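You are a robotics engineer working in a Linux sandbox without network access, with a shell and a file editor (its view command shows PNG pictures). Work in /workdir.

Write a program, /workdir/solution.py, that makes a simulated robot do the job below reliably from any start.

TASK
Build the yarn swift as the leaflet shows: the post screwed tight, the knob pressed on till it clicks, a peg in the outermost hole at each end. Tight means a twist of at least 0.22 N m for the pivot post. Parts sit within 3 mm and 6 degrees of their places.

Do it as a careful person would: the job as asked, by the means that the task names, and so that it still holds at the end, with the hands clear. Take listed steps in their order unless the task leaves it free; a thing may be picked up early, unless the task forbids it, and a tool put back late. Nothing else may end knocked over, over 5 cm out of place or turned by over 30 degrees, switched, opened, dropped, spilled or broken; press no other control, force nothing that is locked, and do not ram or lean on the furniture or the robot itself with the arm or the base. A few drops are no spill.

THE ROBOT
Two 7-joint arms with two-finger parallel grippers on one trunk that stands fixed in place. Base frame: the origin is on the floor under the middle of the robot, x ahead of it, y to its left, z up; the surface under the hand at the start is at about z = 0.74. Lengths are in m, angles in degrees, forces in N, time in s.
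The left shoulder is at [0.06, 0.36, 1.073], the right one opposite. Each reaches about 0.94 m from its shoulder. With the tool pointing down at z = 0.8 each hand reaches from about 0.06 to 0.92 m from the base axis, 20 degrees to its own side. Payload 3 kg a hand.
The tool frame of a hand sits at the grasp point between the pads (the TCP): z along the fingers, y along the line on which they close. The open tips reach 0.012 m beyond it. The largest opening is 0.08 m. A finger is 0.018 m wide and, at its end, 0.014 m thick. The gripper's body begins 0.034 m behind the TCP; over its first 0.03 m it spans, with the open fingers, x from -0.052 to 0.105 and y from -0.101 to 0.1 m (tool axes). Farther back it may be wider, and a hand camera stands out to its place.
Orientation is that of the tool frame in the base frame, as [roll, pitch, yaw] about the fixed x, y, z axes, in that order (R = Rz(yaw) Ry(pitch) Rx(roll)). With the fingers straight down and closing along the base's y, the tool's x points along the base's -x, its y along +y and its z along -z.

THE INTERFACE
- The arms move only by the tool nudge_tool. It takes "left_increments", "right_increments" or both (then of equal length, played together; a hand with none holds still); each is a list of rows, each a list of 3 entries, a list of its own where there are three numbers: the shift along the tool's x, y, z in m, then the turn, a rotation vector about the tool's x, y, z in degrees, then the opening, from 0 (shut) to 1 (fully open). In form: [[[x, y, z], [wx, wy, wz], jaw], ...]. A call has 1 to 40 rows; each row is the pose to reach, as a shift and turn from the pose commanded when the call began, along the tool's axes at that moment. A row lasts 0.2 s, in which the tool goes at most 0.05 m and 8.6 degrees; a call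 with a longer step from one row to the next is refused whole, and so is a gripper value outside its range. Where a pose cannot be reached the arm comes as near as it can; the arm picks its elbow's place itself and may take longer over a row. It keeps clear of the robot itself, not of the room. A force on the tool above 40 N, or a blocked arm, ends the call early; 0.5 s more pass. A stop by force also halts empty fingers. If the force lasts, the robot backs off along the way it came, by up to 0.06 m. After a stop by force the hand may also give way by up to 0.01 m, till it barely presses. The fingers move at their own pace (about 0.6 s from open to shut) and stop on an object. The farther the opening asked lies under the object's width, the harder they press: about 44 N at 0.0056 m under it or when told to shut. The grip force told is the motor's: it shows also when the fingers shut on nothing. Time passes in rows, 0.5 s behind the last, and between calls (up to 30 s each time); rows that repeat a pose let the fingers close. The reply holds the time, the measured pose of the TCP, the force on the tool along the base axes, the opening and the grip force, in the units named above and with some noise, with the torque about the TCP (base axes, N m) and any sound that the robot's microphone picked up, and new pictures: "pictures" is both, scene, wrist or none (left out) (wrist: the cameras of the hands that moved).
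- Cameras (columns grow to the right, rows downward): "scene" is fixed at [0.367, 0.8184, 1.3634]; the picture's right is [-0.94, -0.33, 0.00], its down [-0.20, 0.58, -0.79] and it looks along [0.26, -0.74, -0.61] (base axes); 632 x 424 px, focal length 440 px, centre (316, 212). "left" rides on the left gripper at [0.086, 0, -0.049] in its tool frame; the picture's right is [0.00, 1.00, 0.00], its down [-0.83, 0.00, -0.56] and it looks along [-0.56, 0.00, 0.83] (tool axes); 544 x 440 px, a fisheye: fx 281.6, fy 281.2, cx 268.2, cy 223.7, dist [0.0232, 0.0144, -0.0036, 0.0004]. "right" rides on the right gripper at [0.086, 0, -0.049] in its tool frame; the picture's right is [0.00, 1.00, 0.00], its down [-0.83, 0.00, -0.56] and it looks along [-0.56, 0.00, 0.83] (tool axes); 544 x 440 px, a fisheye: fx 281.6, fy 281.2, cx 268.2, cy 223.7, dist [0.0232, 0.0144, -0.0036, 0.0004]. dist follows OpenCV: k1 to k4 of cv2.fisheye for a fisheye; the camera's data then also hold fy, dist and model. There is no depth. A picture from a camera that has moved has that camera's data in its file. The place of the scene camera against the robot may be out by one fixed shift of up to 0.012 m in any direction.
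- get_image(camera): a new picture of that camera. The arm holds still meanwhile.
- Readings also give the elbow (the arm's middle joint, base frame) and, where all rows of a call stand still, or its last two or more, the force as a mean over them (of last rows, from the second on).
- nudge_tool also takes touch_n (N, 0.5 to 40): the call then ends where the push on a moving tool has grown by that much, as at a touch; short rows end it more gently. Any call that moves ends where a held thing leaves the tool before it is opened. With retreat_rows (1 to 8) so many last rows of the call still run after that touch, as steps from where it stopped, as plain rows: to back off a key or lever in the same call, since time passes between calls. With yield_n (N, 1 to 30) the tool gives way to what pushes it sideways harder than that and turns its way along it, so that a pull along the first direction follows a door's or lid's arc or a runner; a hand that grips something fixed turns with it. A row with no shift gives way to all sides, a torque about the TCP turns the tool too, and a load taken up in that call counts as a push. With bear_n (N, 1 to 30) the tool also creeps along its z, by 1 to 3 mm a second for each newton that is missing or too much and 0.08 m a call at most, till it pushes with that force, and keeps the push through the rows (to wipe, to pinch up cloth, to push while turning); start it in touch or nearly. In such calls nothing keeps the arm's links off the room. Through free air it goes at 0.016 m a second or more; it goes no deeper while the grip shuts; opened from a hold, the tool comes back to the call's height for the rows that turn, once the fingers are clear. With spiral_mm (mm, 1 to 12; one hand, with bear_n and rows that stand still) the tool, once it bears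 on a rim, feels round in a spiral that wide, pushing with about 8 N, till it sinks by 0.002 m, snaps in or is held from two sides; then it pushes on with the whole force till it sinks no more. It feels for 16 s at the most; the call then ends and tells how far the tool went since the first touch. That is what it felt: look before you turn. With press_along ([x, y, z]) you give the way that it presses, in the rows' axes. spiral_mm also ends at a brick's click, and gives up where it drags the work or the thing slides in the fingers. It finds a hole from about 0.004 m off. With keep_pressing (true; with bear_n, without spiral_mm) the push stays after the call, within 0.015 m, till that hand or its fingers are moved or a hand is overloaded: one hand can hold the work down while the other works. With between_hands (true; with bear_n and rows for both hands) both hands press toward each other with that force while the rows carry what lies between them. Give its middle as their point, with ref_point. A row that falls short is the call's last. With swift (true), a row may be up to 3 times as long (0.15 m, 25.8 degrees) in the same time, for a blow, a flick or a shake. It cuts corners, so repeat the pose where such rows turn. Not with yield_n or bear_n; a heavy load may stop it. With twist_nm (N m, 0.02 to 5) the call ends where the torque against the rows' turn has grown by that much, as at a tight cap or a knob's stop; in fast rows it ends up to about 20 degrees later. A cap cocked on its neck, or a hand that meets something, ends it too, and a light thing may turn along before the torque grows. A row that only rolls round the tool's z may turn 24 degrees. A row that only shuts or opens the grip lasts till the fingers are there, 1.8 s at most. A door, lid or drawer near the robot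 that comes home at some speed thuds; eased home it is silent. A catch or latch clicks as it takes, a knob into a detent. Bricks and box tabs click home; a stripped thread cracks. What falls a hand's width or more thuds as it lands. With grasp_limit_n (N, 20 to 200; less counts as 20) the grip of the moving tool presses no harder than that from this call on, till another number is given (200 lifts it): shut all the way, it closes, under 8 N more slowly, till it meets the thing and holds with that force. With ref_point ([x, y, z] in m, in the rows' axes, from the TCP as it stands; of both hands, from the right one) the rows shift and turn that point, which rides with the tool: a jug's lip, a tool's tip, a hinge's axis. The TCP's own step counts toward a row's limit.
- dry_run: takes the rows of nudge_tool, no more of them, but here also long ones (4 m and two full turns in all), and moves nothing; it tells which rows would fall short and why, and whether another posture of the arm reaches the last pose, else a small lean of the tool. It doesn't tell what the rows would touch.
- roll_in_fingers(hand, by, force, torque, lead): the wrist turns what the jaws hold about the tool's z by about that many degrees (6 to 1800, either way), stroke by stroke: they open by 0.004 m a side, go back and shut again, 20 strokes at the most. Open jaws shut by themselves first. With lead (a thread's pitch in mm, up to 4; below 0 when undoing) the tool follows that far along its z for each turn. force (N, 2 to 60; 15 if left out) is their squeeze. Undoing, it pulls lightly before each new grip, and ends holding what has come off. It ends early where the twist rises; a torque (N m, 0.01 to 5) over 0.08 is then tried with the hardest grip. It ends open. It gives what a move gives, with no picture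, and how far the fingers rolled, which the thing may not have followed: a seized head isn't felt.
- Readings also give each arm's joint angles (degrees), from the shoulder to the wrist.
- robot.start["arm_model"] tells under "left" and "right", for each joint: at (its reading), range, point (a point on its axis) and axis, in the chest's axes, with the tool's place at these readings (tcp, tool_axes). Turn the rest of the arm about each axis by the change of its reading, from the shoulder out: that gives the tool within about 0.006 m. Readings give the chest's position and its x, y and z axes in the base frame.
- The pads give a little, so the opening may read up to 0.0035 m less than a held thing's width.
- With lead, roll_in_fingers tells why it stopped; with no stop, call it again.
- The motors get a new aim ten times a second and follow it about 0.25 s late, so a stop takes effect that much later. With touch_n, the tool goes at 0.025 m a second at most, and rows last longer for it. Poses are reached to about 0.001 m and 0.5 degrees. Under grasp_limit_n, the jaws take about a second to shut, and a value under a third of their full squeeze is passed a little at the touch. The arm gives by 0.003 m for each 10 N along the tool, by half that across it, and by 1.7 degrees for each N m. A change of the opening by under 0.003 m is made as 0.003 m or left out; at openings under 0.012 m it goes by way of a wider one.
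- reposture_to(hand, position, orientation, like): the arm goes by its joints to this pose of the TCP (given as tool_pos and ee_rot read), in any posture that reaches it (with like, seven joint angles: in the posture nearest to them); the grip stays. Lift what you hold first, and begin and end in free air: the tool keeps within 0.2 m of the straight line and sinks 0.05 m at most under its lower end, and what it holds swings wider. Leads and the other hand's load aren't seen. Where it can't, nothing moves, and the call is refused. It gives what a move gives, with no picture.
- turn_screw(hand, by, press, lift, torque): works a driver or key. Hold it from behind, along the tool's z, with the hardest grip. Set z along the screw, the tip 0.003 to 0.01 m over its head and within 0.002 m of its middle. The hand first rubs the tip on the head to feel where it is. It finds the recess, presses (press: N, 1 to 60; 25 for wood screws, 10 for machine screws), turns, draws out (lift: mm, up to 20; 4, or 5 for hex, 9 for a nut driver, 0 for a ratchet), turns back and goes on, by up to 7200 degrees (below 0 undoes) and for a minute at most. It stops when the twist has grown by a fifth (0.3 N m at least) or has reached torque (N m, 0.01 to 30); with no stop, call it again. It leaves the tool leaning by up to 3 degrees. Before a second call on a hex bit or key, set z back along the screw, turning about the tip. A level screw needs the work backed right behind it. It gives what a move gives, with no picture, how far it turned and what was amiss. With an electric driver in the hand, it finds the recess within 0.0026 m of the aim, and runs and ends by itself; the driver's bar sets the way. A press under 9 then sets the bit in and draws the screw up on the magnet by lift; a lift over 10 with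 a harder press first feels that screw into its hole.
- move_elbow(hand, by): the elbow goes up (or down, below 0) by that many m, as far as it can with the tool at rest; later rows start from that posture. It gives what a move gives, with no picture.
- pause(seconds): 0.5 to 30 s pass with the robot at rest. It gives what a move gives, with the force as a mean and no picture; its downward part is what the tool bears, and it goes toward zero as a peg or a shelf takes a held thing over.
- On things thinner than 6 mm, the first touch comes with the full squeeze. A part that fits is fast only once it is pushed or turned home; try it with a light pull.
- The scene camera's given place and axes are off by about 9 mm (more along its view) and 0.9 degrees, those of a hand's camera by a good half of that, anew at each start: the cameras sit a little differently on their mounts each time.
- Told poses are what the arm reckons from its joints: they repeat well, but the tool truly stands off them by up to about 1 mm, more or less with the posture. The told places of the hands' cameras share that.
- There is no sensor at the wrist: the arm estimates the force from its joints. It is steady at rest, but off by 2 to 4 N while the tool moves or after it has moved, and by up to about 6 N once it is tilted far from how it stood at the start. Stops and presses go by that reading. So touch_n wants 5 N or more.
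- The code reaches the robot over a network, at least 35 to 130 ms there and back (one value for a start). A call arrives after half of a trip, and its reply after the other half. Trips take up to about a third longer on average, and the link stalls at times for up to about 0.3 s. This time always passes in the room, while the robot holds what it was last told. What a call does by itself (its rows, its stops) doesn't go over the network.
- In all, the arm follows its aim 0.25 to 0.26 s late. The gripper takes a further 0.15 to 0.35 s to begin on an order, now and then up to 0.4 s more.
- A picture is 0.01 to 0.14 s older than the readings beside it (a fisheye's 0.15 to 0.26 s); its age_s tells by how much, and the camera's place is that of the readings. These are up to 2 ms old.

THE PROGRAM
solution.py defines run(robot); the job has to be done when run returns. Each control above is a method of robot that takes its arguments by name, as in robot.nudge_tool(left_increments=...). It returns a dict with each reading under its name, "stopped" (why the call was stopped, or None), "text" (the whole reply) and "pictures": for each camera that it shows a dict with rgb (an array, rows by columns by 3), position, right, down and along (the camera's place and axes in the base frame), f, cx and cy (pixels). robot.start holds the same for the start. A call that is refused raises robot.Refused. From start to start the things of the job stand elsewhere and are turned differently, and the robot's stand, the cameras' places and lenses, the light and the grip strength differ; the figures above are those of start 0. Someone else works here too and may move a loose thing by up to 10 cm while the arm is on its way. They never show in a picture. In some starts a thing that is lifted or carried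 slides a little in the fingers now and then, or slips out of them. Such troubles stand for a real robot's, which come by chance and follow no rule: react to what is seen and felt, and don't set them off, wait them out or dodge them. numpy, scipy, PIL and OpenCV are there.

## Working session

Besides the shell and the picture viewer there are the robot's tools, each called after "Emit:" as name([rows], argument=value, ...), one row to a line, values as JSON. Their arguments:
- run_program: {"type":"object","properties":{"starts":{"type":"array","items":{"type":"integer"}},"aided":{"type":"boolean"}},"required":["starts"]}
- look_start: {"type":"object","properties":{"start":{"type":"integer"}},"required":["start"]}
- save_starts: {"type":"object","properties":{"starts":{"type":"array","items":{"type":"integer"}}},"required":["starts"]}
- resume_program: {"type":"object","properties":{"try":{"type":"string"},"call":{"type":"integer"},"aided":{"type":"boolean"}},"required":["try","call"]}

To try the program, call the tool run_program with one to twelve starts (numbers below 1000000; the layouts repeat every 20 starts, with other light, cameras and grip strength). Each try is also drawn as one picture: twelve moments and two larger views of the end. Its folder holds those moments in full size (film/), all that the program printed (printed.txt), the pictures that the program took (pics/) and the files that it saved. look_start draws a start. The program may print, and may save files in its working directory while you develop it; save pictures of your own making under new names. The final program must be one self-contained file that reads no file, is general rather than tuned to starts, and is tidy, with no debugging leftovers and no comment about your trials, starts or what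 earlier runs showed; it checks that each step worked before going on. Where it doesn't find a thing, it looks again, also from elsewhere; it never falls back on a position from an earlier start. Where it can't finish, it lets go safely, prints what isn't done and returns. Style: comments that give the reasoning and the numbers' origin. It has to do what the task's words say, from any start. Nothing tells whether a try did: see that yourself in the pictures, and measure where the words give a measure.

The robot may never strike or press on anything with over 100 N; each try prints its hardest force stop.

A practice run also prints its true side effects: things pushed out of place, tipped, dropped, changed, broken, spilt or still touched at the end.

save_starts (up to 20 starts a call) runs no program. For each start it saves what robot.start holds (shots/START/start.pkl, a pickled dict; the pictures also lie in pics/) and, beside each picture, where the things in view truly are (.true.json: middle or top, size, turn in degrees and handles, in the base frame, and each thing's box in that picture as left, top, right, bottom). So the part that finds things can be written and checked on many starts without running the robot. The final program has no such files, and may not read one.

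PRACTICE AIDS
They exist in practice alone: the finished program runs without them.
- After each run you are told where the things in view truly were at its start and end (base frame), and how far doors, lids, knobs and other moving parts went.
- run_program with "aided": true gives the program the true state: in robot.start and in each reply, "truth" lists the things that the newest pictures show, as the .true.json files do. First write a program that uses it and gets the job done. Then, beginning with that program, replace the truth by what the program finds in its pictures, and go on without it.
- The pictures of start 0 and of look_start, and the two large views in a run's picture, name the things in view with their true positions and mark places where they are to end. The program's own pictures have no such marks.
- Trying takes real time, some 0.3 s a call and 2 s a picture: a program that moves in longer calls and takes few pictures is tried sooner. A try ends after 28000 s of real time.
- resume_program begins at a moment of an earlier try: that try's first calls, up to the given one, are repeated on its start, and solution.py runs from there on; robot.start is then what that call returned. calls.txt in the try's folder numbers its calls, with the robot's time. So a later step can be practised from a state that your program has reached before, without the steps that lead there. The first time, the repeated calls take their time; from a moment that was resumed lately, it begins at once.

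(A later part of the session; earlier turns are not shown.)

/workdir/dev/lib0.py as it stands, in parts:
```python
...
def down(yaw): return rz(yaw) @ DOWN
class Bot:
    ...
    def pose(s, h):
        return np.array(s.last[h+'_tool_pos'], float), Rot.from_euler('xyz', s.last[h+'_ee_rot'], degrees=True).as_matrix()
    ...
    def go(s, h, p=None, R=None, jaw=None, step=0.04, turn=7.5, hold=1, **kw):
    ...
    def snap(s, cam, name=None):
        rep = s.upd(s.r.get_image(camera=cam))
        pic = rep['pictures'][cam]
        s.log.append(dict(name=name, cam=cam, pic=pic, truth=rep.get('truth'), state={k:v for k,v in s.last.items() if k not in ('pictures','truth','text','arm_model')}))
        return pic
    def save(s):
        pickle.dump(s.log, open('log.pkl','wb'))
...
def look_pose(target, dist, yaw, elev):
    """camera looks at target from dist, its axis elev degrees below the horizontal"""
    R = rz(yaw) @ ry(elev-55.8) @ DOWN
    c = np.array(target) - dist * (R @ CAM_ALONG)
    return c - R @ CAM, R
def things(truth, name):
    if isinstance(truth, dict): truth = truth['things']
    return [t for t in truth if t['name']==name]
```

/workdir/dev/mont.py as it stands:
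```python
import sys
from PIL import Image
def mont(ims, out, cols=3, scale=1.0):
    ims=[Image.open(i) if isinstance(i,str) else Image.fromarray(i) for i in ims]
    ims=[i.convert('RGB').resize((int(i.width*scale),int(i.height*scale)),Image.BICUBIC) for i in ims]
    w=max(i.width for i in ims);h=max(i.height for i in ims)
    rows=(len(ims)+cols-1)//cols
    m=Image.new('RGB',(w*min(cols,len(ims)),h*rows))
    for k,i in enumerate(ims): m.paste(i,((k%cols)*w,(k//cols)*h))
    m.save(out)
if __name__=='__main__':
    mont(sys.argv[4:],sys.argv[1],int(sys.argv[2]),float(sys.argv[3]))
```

View /workdir/v/a.png

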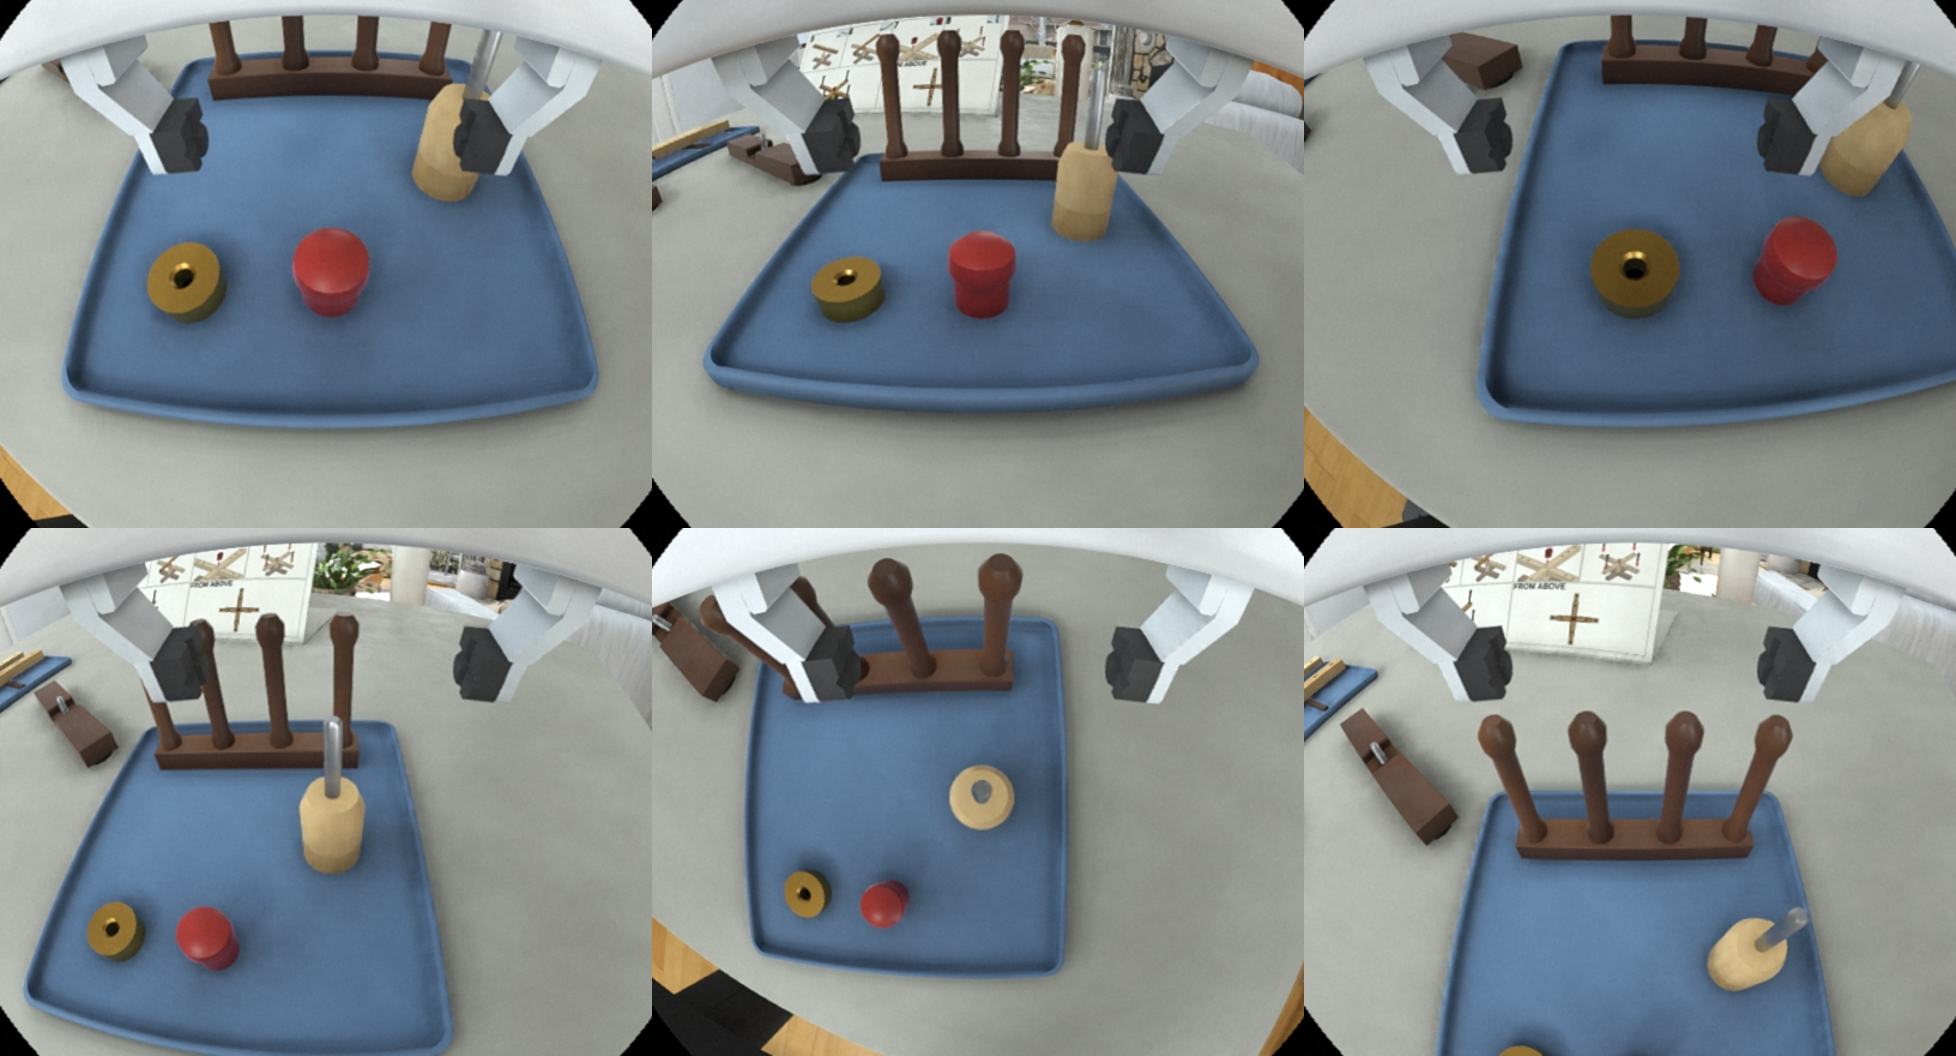

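View /workdir/v/b.png

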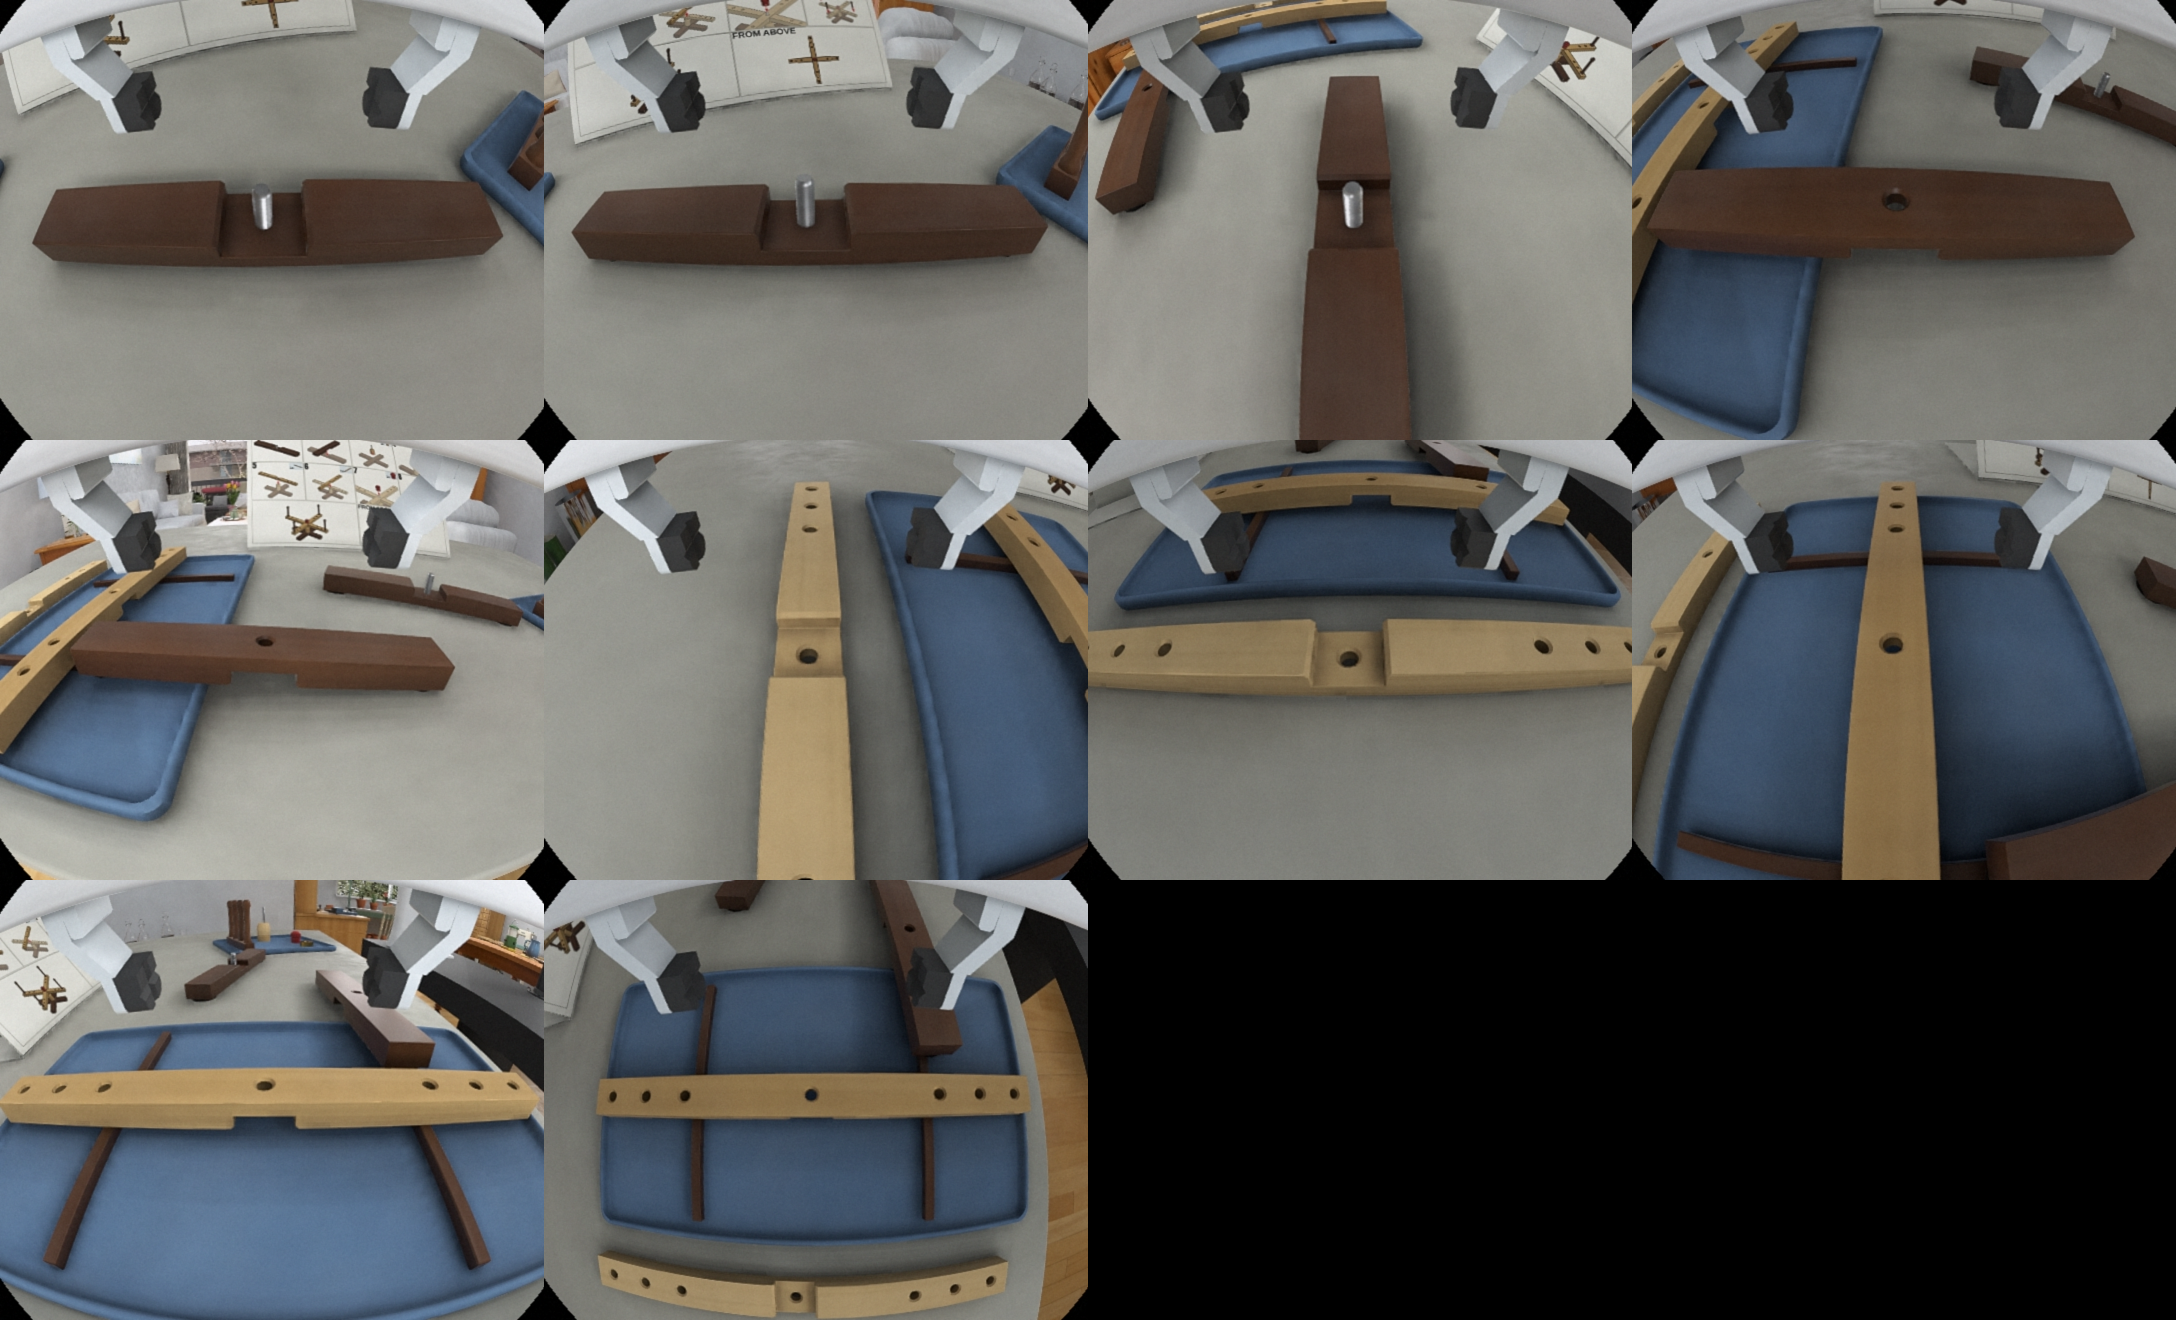

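```bash
cd /workdir; cat > dev/e3.py <<'EOF'
def run(robot):
    b = Bot(robot)
    T = robot.start['truth']
    def view(h, name, tgt, dist, yaw, elev, safe=0.92):
        p,R = look_pose(tgt, dist, yaw, elev)
        p0,_ = b.pose(h)
        b.go(h, [p0[0],p0[1],max(p0[2],safe)], None)
        b.go(h, [p[0],p[1],max(p[2],safe)], R)
        b.go(h, p, R, hold=2); b.snap(h,name)
        print(name, p, b.pose(h)[0], b.rep['stopped'])
    c = lambda n,k=0: np.array(things(T,n)[k]['centre'])
    b.go('left', [0.45,0.3,1.0], down(0))
    for yaw,el,d in ((0,56,.2),(-60,50,.18),(60,50,.18),(0,80,.22),(100,40,.18),(-100,60,.2),(30,25,.22)):
        view('right','tray', (c('axle knob')+c('pivot post'))/2, d, yaw, el)
    b.go('right', [0.45,-0.35,1.0], down(0))
    for yaw,el,d in ((0,56,.18),(-60,50,.15),(60,50,.15),(0,80,.22),(90,40,.18)):
        view('right','stud', c('studded foot bar'), d, yaw, el)
    b.go('right', [0.45,-0.35,1.0], down(0))
    for yaw,el,d in ((0,56,.2),(-60,50,.18),(60,50,.18),(0,80,.22),(-100,60,.2),(90,60,.2)):
        view('left','arm', c('notched arm',1)*.5+c('notched arm',0)*.5, d, yaw, el)
    # lift a peg and show it to the left camera
    pg = c('yarn peg',0); ya = things(T,'yarn peg')[0]['yaw']
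    R = down(ya+180)
    b.go('right', [pg[0],pg[1],0.92], R, jaw=0.5)
    b.go('right', [pg[0],pg[1],0.834], R); b.snap('right','pegpre')
    b.go('right', jaw=0, hold=4); print(b.rep['text']); b.snap('right','peggrip')
    b.go('right', [pg[0],pg[1],0.86], R, step=0.003); print(b.rep['text'])
    b.go('right', [pg[0],pg[1],0.96], R);  b.snap('right','peglift')
    b.go('right', [0.5,-0.1,0.96], down(0));  b.snap('right','peglift')
    p,R = look_pose([0.5,-0.1,0.9], 0.24, -90, 25)
    b.go('left', [p[0],p[1]+0.1,p[2]], R); b.go('left',p,R,hold=2); b.snap('left','pegside')
    print(b.rep['text'], b.rep['truth'])
    b.save()
EOF
cat dev/lib0.py dev/e3.py > solution.py
```

```text
(no output)
```

Emit:
run_program(starts=[5], aided=true)

```text
start 5: the program crashed; ended at 1121 s after 1067 calls; force stops 0; side effects: none; picture: runs/005_start5/film.png
truly, at the start (base frame, m): studded foot bar middle [0.568, -0.068, 0.758], turned -110.0 degrees; cross foot middle [0.527, 0.163, 0.751], turned -20.0 degrees; bearing collar middle [0.429, -0.306, 0.751], turned -105.0 degrees; notched arm middle [0.709, 0.375, 0.762], turned -17.0 degrees; notched arm middle [0.689, 0.31, 0.762], turned -17.0 degrees; yarn peg middle [0.576, -0.338, 0.803], turned -105.0 degrees; yarn peg middle [0.564, -0.382, 0.803], turned -105.0 degrees; yarn peg middle [0.552, -0.425, 0.803], turned -105.0 degrees; yarn peg middle [0.541, -0.469, 0.803], turned -105.0 degrees; pivot post middle [0.46, -0.439, 0.792], turned -105.0 degrees; axle knob middle [0.413, -0.364, 0.76], turned -105.0 degrees; blue peg tray middle [0.481, -0.383, 0.751], turned -105.0 degrees; blue arm tray middle [0.687, 0.306, 0.746], turned -107.0 degrees; yarn swift leaflet middle [0.903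, -0.118, 0.873], turned -105.0 degrees
truly, at the end (base frame, m): studded foot bar middle [0.568, -0.068, 0.758], turned -110.0 degrees; cross foot middle [0.527, 0.163, 0.751], turned -20.0 degrees; bearing collar middle [0.429, -0.306, 0.751], turned -105.0 degrees; notched arm middle [0.709, 0.375, 0.762], turned -17.0 degrees; notched arm middle [0.689, 0.31, 0.762], turned -17.0 degrees; yarn peg middle [0.576, -0.338, 0.803], turned -105.0 degrees; yarn peg middle [0.564, -0.382, 0.803], turned -105.0 degrees; yarn peg middle [0.552, -0.425, 0.803], turned -105.0 degrees; yarn peg middle [0.541, -0.469, 0.803], turned -105.0 degrees; pivot post middle [0.46, -0.439, 0.792], turned -105.0 degrees; axle knob middle [0.413, -0.364, 0.76], turned -105.0 degrees; blue arm tray middle [0.687, 0.306, 0.746], turned -107.0 degrees; blue peg tray middle [0.481, -0.383, 0.751], turned -105.0 degrees; yarn swift leaflet middle [0.903, -0.118, 0.873], turned -105.0 degrees
 call last):
  File "<frozen runpy>", line 203, in _run_module_as_main
  File "<frozen runpy>", line 88, in _run_code
  File "solution.py", line 77, in run
    b.go('right', [pg[0],pg[1],0.86], R, step=0.003); print(b.rep['text'])
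    ~~~~^^^^^^^^^^^^^^^^^^^^^^^^^^^^^^^^^^^^^^^^^^^^
  File "solution.py", line 31, in go
    return s.go(h, p, R, jaw, step, turn, hold, **kw)
           ~~~~^^^^^^^^^^^^^^^^^^^^^^^^^^^^^^^^^^^^^^
  File "solution.py", line 31, in go
    return s.go(h, p, R, jaw, step, turn, hold, **kw)
           ~~~~^^^^^^^^^^^^^^^^^^^^^^^^^^^^^^^^^^^^^^
  File "solution.py", line 31, in go
    return s.go(h, p, R, jaw, step, turn, hold, **kw)
           ~~~~^^^^^^^^^^^^^^^^^^^^^^^^^^^^^^^^^^^^^^
  [Previous line repeated 984 more times]
  File "solution.py", line 29, in go
    s.upd(s.r.nudge_tool(**{h+'_increments': rows[:30]}, **kw))
          ~~~~~~~~~~~~~~^^^^^^^^^^^^^^^^^^^^^^^^^^^^^^^^^^^^^^
    ~~~~~~~~~^^^^^^^^^^^^^^^^^^^^^^^^^^^^^^^^^^^^^^^^^^^^^^^^^^^^^^^^^^^^^^^^^^^^^^^^^^^^^^^^^^^^
    for chunk in iterable:
                 ^^^^^^^^
    yield from _iterencode_dict(o, _current_indent_level)
    yield from chunks
    yield from chunks
    yield from chunks
    yield from chunks
    yield buf + _floatstr(value)
                ~~~~~~~~~^^^^^^^
RecursionError: maximum recursion depth exceeded
```

```bash
cd /workdir; head -60 runs/005_start5/printed.txt | cut -c1-300; sed -n '60,100p' runs/005_start5/calls.txt; ls runs/005_start5/pics | tail -5
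```

```text
tray [ 0.4106 -0.4015  0.8926] [ 0.4111 -0.4014  0.8926] None
tray [ 0.4239 -0.3797  0.8739] [ 0.4242 -0.3799  0.8732] None
tray [ 0.4239 -0.4233  0.8739] [ 0.4234 -0.4228  0.8744] None
tray [ 0.4568 -0.4015  0.9127] [ 0.4568 -0.4016  0.9127] None
tray [ 0.4437 -0.4426  0.868 ] [ 0.4432 -0.4424  0.8684] None
tray [ 0.4396 -0.384   0.8941] [ 0.4388 -0.3828  0.917 ] None
tray [ 0.3496 -0.4517  0.871 ] [ 0.4391 -0.3816  0.9199] None
stud [ 0.5532 -0.068   0.858 ] [ 0.4406 -0.3728  0.921 ] None
stud [ 0.5651 -0.0629  0.8329] [ 0.4981 -0.2219  0.9147] None
stud [ 0.5651 -0.0731  0.8329] [ 0.4979 -0.2193  0.9203] None
stud [ 0.5883 -0.068   0.8947] [ 0.4978 -0.2162  0.9203] None
stud [ 0.568  -0.1097  0.85  ] [ 0.4973 -0.2143  0.9201] None
arm [0.6731 0.3425 0.8786] [0.6732 0.3418 0.8798] None
arm [0.6864 0.3643 0.8599] [0.6859 0.3635 0.8597] None
arm [0.6864 0.3207 0.8599] [0.687  0.3214 0.8601] None
arm [0.7193 0.3425 0.8987] [0.7197 0.3428 0.8983] None
arm [0.7021 0.36   0.8801] [0.7019 0.3594 0.8799] None
arm [0.699  0.3248 0.8801] [0.6973 0.3288 0.9213] None
t: 101.6
left_tool_pos: [0.6972, 0.329, 0.9213]
left_ee_rot: [179.9, -4.0, -70.6]
left_ft_force: [0.1, -0.6, 1.2]
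left_mean force: [0.19, -0.45, 1.31]
left_wrist_torque: [-0.1, -0.27, -0.04]
left_opening: 0.08
left_grip_force: 0.0
left_joint angles: [-59.1, 98.6, 101.9, 102.1, -94.1, 99.8, -208.8]
left_elbow: [0.291, 0.5889, 1.043]
right_tool_pos: [0.4946, -0.2129, 0.9209]
right_ee_rot: [179.3, 2.3, 99.0]
right_ft_force: [1.2, 0.0, 1.0]
right_mean force: [1.21, 0.1, 1.06]
right_wrist_torque: [-0.29, 0.15, -0.08]
right_opening: 0.0
right_grip_force: 26.2
right_joint angles: [114.0, -98.2, -79.9, 137.5, -89.8, 104.6, -208.5]
right_elbow: [0.262, -0.6151, 1.0419]
right joints allow a turn about the tool's z of: [320.0, 0.0]
chest position: [-0.0, -0.0001, 1.0731]
chest axes: [[1.0, 0.0, 0.0], [0.0, 1.0, 0.0], [0.0, 0.0, 1.0]]
Traceback (most recent call last):
  File "solution.py", line 77, in run
    b.go('right', [pg[0],pg[1],0.86], R, step=0.003); print(b.rep['text'])
    ~~~~^^^^^^^^^^^^^^^^^^^^^^^^^^^^^^^^^^^^^^^^^^^^
  File "solution.py", line 31, in go
    return s.go(h, p, R, jaw, step, turn, hold, **kw)
           ~~~~^^^^^^^^^^^^^^^^^^^^^^^^^^^^^^^^^^^^^^
  File "solution.py", line 31, in go
    return s.go(h, p, R, jaw, step, turn, hold, **kw)
           ~~~~^^^^^^^^^^^^^^^^^^^^^^^^^^^^^^^^^^^^^^
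  File "solution.py", line 31, in go
    return s.go(h, p, R, jaw, step, turn, hold, **kw)
           ~~~~^^^^^^^^^^^^^^^^^^^^^^^^^^^^^^^^^^^^^^
  File "solution.py", line 29, in go
    s.upd(s.r.nudge_tool(**{h+'_increments': rows[:30]}, **kw))
60 72.9 s nudge_tool
61 77.0 s nudge_tool
62 78.4 s nudge_tool
63 78.5 s get_image
64 79.8 s nudge_tool
65 82.4 s nudge_tool
66 83.7 s nudge_tool
67 83.8 s get_image
68 84.8 s nudge_tool
69 88.5 s nudge_tool
70 89.7 s nudge_tool
71 89.8 s get_image
72 91.1 s nudge_tool
73 96.3 s nudge_tool
74 97.1 s nudge_tool
75 97.3 s get_image
76 98.6 s nudge_tool
77 99.5 s nudge_tool
78 99.6 s get_image
79 101.6 s nudge_tool
80 101.8 s get_image
81 102.6 s nudge_tool
82 103.5 s nudge_tool
83 104.3 s nudge_tool
84 105.1 s nudge_tool
85 106.0 s nudge_tool
86 106.8 s nudge_tool
87 107.6 s nudge_tool
88 108.5 s nudge_tool
89 109.3 s nudge_tool
90 110.2 s nudge_tool
91 111.0 s nudge_tool
92 111.8 s nudge_tool
93 112.7 s nudge_tool
94 113.5 s nudge_tool
95 114.3 s nudge_tool
96 115.2 s nudge_tool
97 116.0 s nudge_tool
98 116.8 s nudge_tool
99 117.7 s nudge_tool
100 118.5 s nudge_tool
090_left.png
093_right.json
093_right.png
096_right.json
096_right.png
```

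View /workdir/runs/005_start5/film.png

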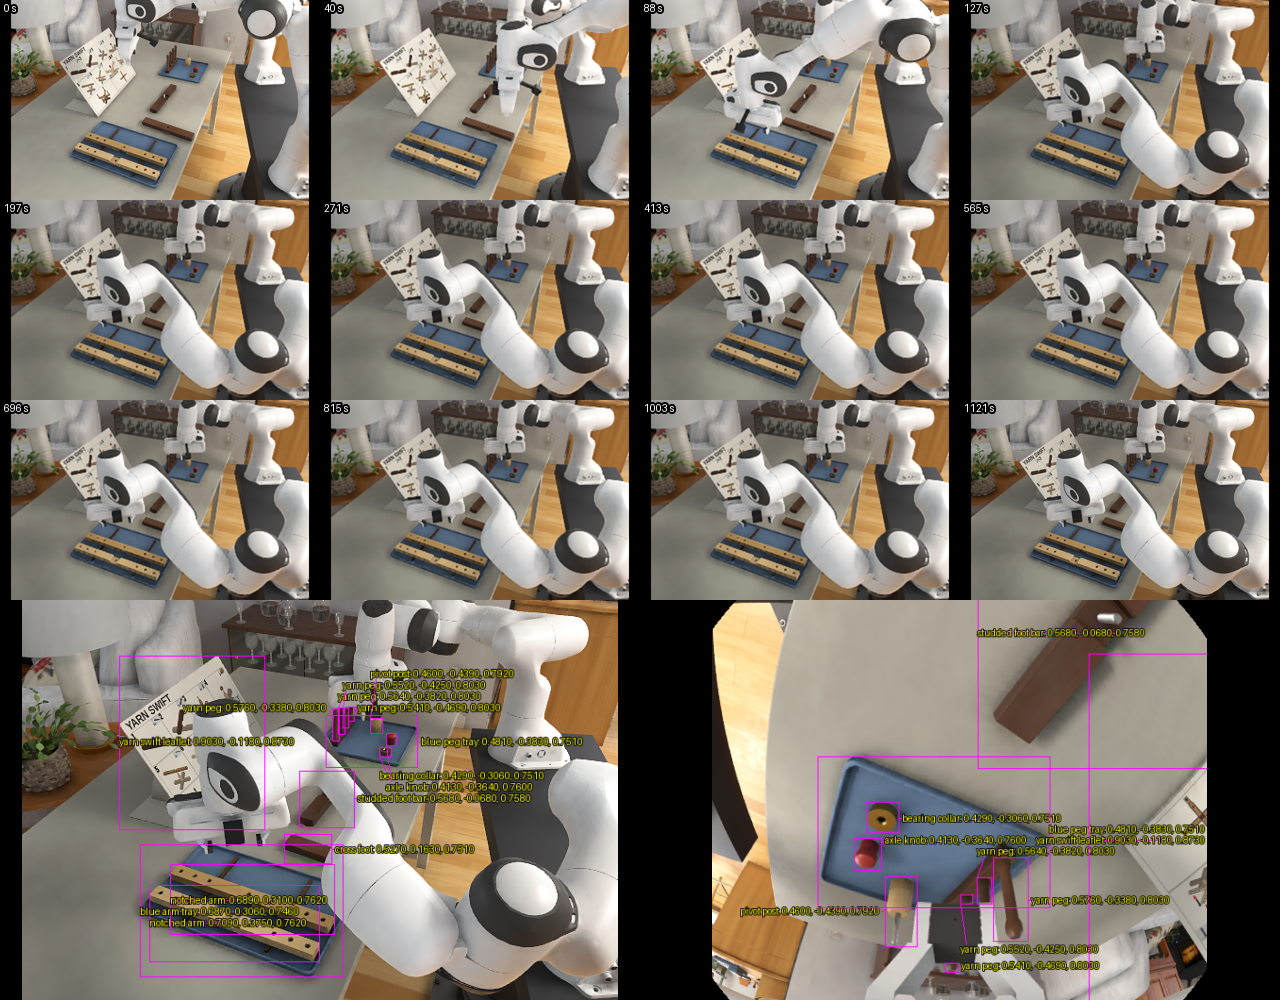

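```bash
cd /workdir
cat > dev/lib0.py <<'EOF'
import numpy as np, cv2, pickle
from scipy.spatial.transform import Rotation as Rot
np.set_printoptions(precision=4, suppress=True)
DOWN = np.diag([-1.0, 1.0, -1.0])
def rz(a): return Rot.from_euler('z', a, degrees=True).as_matrix()
def ry(a): return Rot.from_euler('y', a, degrees=True).as_matrix()
def rx(a): return Rot.from_euler('x', a, degrees=True).as_matrix()
def rv(w): return Rot.from_rotvec(w, degrees=True).as_matrix()
def vr(R): return Rot.from_matrix(R).as_rotvec(degrees=True)
def down(yaw): return rz(yaw) @ DOWN
def split(R, h):
    q = Rot.from_matrix(R @ DOWN.T).as_quat()
    yaw = np.degrees(2*np.arctan2(q[2], q[3]))
    mid = 50 if h=='right' else -50
    yaw = (yaw-mid+180) % 360 - 180 + mid
    return yaw, vr(rz(-yaw) @ R @ DOWN.T)
class Bot:
    def __init__(s, robot):
        s.r = robot; s.last = dict(robot.start); s.jaw = {h: (0 if robot.start[h+'_grip_force']>5 else min(1, robot.start[h+'_opening']/0.08)) for h in ('left','right')}
        s.n = 0; s.log = []
    def upd(s, rep):
        s.last.update(rep); s.rep = rep; return rep
    def pose(s, h):
        return np.array(s.last[h+'_tool_pos'], float), Rot.from_euler('xyz', s.last[h+'_ee_rot'], degrees=True).as_matrix()
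    def go(s, h, p=None, R=None, jaw=None, step=0.04, turn=7.5, hold=1, **kw):
        p0, R0 = s.pose(h)
        p = p0 if p is None else np.array(p, float)
        if R is None: R = R0
        if jaw is not None: s.jaw[h] = jaw
        y0,t0 = split(R0,h); y1,t1 = split(R,h)
        n = max(1, int(np.ceil(max(np.linalg.norm(p-p0)/step, (abs(y1-y0)+np.linalg.norm(t1-t0))/turn))))
        way = [(p0+(p-p0)*k/n, rz(y0+(y1-y0)*k/n) @ rv(t0+(t1-t0)*k/n) @ DOWN) for k in range(1,n+1)]
        way += [way[-1]]*hold
        while way:
            m = 40 if abs(y1-y0)<170 else 20
            part, way = way[:m], way[m:]
            rows = [[(R0.T@(q-p0)).tolist(), vr(R0.T@Q).tolist(), s.jaw[h]] for q,Q in part]
            rep = s.upd(s.r.nudge_tool(**{h+'_increments': rows}, **kw))
            if rep['stopped']: print('STOP', rep['stopped']); break
            p0, R0 = part[-1]
        return rep
    def fine(s, h, p, R, **kw):
        s.go(h,p,R,**kw); s.go(h,p,R,hold=1)
    def snap(s, cam, name=None):
        rep = s.upd(s.r.get_image(camera=cam))
        pic = rep['pictures'][cam]
        s.log.append(dict(name=name, cam=cam, pic=pic, truth=rep.get('truth'), state={k:v for k,v in s.last.items() if k not in ('pictures','truth','text','arm_model')}))
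        return pic
    def save(s):
        pickle.dump(s.log, open('log.pkl','wb'))
    def say(s, tag, h):
        L = s.last
        extra = [l for l in s.rep['text'].split('\n') if not l.startswith(('left_','right_','chest','t:','left joints','right joints'))]
        print(tag, 't',L['t'], L[h+'_tool_pos'], L[h+'_ee_rot'], 'F',L[h+'_ft_force'], 'T',L[h+'_wrist_torque'], 'open',L[h+'_opening'], L[h+'_grip_force'], extra)
CAM = np.array([0.086,0,-0.049]); CAM_ALONG = np.array([-0.5617,0,0.8273])
def look_pose(target, dist, yaw, elev):
    R = rz(yaw) @ ry(elev-55.8) @ DOWN
    c = np.array(target) - dist * (R @ CAM_ALONG)
    return c - R @ CAM, R
def things(truth, name):
    if isinstance(truth, dict): truth = truth['things']
    return [t for t in truth if t['name']==name]
EOF
sed -i 's/(100,40,.18),(-100,60,.2),(30,25,.22)/(100,40,.18),(-90,60,.2),(30,25,.22)/; s/(-100,60,.2),(90,60,.2)/(-100,60,.2),(-150,60,.2)/; s/print(b.rep\[.text.\]); b.snap(.right.,.peggrip.)/b.say("grip","right"); b.snap("right","peggrip")/; s/step=0.003); print(b.rep\[.text.\])/step=0.003); b.say("lift","right")/; s/    print(b.rep\[.text.\], b.rep\[.truth.\])/    print(things(b.rep["truth"],"yarn peg")); b.say("end","right")/' dev/e3.py; sed -i "s/    # lift a peg and show it to the left camera/    b.go('left', [0.5,0.3,1.0], down(0))/" dev/e3.py; cat dev/lib0.py dev/e3.py > solution.py
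```

```text
(no output)
```

Emit:
run_program(starts=[5], aided=true)

```text
start 5: the program ran to its end; ended at 148 s after 90 calls; force stops 0; side effects: ys peg0 is still touched; picture: runs/006_start5/film.png
truly, at the start (base frame, m): studded foot bar middle [0.568, -0.068, 0.758], turned -110.0 degrees; cross foot middle [0.527, 0.163, 0.751], turned -20.0 degrees; bearing collar middle [0.429, -0.306, 0.751], turned -105.0 degrees; notched arm middle [0.709, 0.375, 0.762], turned -17.0 degrees; notched arm middle [0.689, 0.31, 0.762], turned -17.0 degrees; yarn peg middle [0.576, -0.338, 0.803], turned -105.0 degrees; yarn peg middle [0.564, -0.382, 0.803], turned -105.0 degrees; yarn peg middle [0.552, -0.425, 0.803], turned -105.0 degrees; yarn peg middle [0.541, -0.469, 0.803], turned -105.0 degrees; pivot post middle [0.46, -0.439, 0.792], turned -105.0 degrees; axle knob middle [0.413, -0.364, 0.76], turned -105.0 degrees; blue peg tray middle [0.481, -0.383, 0.751], turned -105.0 degrees; blue arm tray middle [0.687, 0.306, 0.746], turned -107.0 degrees; yarn swift leaflet middle [0.903, -0.118, 0.873], turned -105.0 degrees
truly, at the end (base frame, m): studded foot bar middle [0.568, -0.068, 0.758], turned -110.0 degrees; cross foot middle [0.527, 0.163, 0.751], turned -20.0 degrees; bearing collar middle [0.429, -0.307, 0.751], turned -105.0 degrees; notched arm middle [0.709, 0.375, 0.762], turned -17.0 degrees; notched arm middle [0.689, 0.31, 0.762], turned -17.0 degrees; yarn peg middle [0.5, -0.102, 0.931], turned -180.0 degrees; yarn peg middle [0.564, -0.382, 0.803], turned -105.0 degrees; yarn peg middle [0.552, -0.425, 0.803], turned -105.0 degrees; yarn peg middle [0.54, -0.469, 0.803], turned -105.0 degrees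; pivot post middle [0.46, -0.439, 0.792], turned -105.0 degrees; axle knob middle [0.413, -0.364, 0.76], turned -105.0 degrees; blue peg tray middle [0.481, -0.383, 0.751], turned -105.0 degrees; yarn swift leaflet middle [0.903, -0.118, 0.873], turned -105.0 degrees; blue arm tray middle [0.687, 0.306, 0.746], turned -107.0 degrees
tray [ 0.4106 -0.4015  0.8926] [ 0.4111 -0.4014  0.8926] None
tray [ 0.4239 -0.3797  0.8739] [ 0.4244 -0.3791  0.874 ] None
tray [ 0.4239 -0.4233  0.8739] [ 0.4238 -0.4238  0.8736] None
tray [ 0.4568 -0.4015  0.9127] [ 0.4569 -0.401   0.9125] None
tray [ 0.4437 -0.4426  0.868 ] [ 0.4433 -0.4425  0.8684] None
tray [ 0.4365 -0.3838  0.8941] [ 0.4361 -0.3836  0.8942] None
tray [ 0.3496 -0.4517  0.871 ] [ 0.3741 -0.4354  0.9165] None
stud [ 0.5532 -0.068   0.858 ] [ 0.553  -0.0682  0.8582] None
stud [ 0.5651 -0.0629  0.8329] [ 0.5656 -0.0621  0.8332] None
stud [ 0.5651 -0.0731  0.8329] [ 0.5646 -0.0733  0.8321] None
stud [ 0.5883 -0.068   0.8947] [ 0.5883 -0.0687  0.8945] None
stud [ 0.568  -0.1097  0.85  ] [ 0.5676 -0.1095  0.85  ] None
arm [0.6731 0.3425 0.8786] [0.673  0.3423 0.8793] None
arm [0.6864 0.3643 0.8599] [0.6867 0.3637 0.8593] None
arm [0.6864 0.3207 0.8599] [0.6862 0.3211 0.8601] None
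arm [0.7193 0.3425 0.8987] [0.7196 0.3425 0.8986] None
arm [0.7021 0.36   0.8801] [0.7015 0.3603 0.8798] None
arm [0.7144 0.3514 0.8801] [0.7143 0.3507 0.8796] None
grip t 132.0 [0.5759, -0.3379, 0.8329] [-179.8, 0.4, -105.0] F [0.8, -0.6, 2.9] T [-0.17, 0.07, -0.06] open 0.0133 34.1 []
lift t 135.0 [0.5758, -0.338, 0.8604] [-180.0, -0.2, -105.0] F [1.8, 0.0, 1.0] T [-0.32, 0.19, 0.02] open 0.0133 33.8 []
[{'name': 'yarn peg', 'centre': [0.5, -0.102, 0.931], 'size': [0.018, 0.018, 0.112], 'yaw': -180.0, 'tilt': 1, 'foot_top_z': [0.875, 0.987]}, {'name': 'yarn peg', 'centre': [0.564, -0.382, 0.803], 'size': [0.018, 0.018, 0.112], 'yaw': -105.0, 'tilt': 0, 'foot_top_z': [0.747, 0.859]}, {'name': 'yarn peg', 'centre': [0.552, -0.425, 0.803], 'size': [0.018, 0.018, 0.112], 'yaw': -105.0, 'tilt': 0, 'foot_top_z': [0.747, 0.859]}, {'name': 'yarn peg', 'centre': [0.54, -0.469, 0.803], 'size': [0.018, 0.018, 0.112], 'yaw': -105.0, 'tilt': 0, 'foot_top_z': [0.747, 0.859]}]
end t 147.8 [0.5001, -0.1028, 0.9602] [179.0, 0.0, -180.0] F [1.2, -5.2, 2.4] T [0.32, 0.28, 0.05] open 0.0131 34.0 ['taken']
```

```bash
cd /workdir; python3 - <<'EOF'
import pickle,sys,numpy as np
sys.path.insert(0,'dev')
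from mont import mont
log=pickle.load(open('runs/006_start5/log.pkl','rb'))
for i,l in enumerate(log): 
    h=l['cam']; print(i,l['name'],h,l['state']['t'],l['state'][h+'_tool_pos'],l['state'][h+'_ee_rot'],l['state'][h+'_joint angles'])
mont([np.rot90(l['pic']['rgb'],2) for l in log[-5:]+log[:1]],'v/a.png',3,1.0)
EOF
```

```text
0 tray right 6.5 [0.4111, -0.4014, 0.8926] [-180.0, -0.3, -180.0] [-3.3, -12.5, -3.9, 164.2, -1.8, 28.6, -5.5]
1 tray right 11.9 [0.4244, -0.3791, 0.874] [-179.9, 5.9, 119.9] [-17.8, -7.9, 15.9, 164.5, -8.4, 20.3, 65.9]
2 tray right 19.0 [0.4238, -0.4238, 0.8736] [-179.9, 5.8, -120.2] [13.9, -7.3, -25.6, 163.1, 6.2, 21.7, -77.1]
3 tray right 25.0 [0.4569, -0.401, 0.9125] [180.0, -24.2, -179.8] [3.5, 2.9, -8.6, 138.3, -1.9, 63.0, -4.1]
4 tray right 32.2 [0.4433, -0.4425, 0.8684] [-180.0, 16.0, -80.3] [15.9, 0.6, -31.3, 152.1, 25.1, 36.9, -136.5]
5 tray right 42.1 [0.4361, -0.3836, 0.8942] [179.8, -4.6, 90.2] [-15.2, -9.1, 11.8, 159.9, 13.1, 29.8, 74.8]
6 tray right 48.7 [0.3741, -0.4354, 0.9165] [180.0, 21.5, 179.7] [-63.0, -54.1, 69.3, 173.7, 89.8, 46.7, -71.1]
7 stud right 55.4 [0.553, -0.0682, 0.8582] [-180.0, -0.5, -179.9] [-82.0, -63.0, 104.9, 116.6, 70.5, 66.5, -10.8]
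8 stud right 61.0 [0.5656, -0.0621, 0.8332] [-180.0, 6.0, 120.0] [-80.9, -74.3, 103.4, 113.2, 75.4, 68.0, 51.0]
9 stud right 68.5 [0.5646, -0.0733, 0.8321] [179.8, 5.8, -120.3] [-86.8, -57.7, 112.3, 118.2, 74.6, 56.1, -75.4]
10 stud right 74.5 [0.5883, -0.0687, 0.8945] [-179.9, -24.2, 180.0] [-104.4, -63.0, 108.8, 90.0, 59.3, 97.3, -5.5]
11 stud right 81.6 [0.5676, -0.1095, 0.85] [179.6, 15.8, -90.2] [-94.6, -46.6, 115.0, 121.9, 75.5, 57.2, -115.3]
12 arm left 90.3 [0.673, 0.3423, 0.8793] [-180.0, -0.1, 180.0] [2.4, 25.7, -0.8, 113.3, 0.5, 41.2, 1.3]
13 arm left 95.8 [0.6867, 0.3637, 0.8593] [180.0, 5.6, 120.1] [-10.4, 29.2, 9.6, 112.5, 0.6, 36.0, -62.4]
14 arm left 102.7 [0.6862, 0.3211, 0.8601] [179.8, 5.8, -120.0] [16.1, 29.6, -12.1, 112.0, 1.0, 36.8, 64.8]
15 arm left 108.8 [0.7196, 0.3425, 0.8986] [-179.8, -24.2, 179.8] [1.5, 46.6, -0.3, 71.3, 0.9, 86.3, 0.9]
16 arm left 115.3 [0.7015, 0.3603, 0.8798] [-179.6, -4.3, 79.9] [-11.6, 30.4, 13.4, 106.4, -15.8, 44.6, -88.8]
17 arm left 120.2 [0.7143, 0.3507, 0.8796] [179.8, -4.1, 29.8] [-19.2, 32.5, 22.0, 105.8, -20.5, 41.7, -135.8]
18 pegpre right 129.8 [0.5759, -0.338, 0.8329] [-179.8, 0.4, -105.0] [-112.2, -42.4, 117.1, 129.7, 58.9, 44.9, -111.7]
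19 peggrip right 132.0 [0.5759, -0.3379, 0.8329] [-179.8, 0.4, -105.0] [-112.2, -42.4, 117.1, 129.7, 58.9, 44.9, -111.7]
20 peglift right 136.4 [0.576, -0.3382, 0.9603] [179.9, -0.2, -105.0] [-95.3, -34.9, 94.1, 129.3, 42.8, 56.5, -102.5]
21 peglift right 139.6 [0.4995, -0.1, 0.9604] [179.9, 0.1, -179.7] [-65.8, -54.8, 87.9, 128.6, 60.3, 70.3, -10.1]
22 pegside left 147.8 [0.5009, 0.02, 1.0037] [179.9, 31.4, 90.1] [125.4, -24.9, -91.1, 135.7, 4.0, 26.6, -62.8]
```

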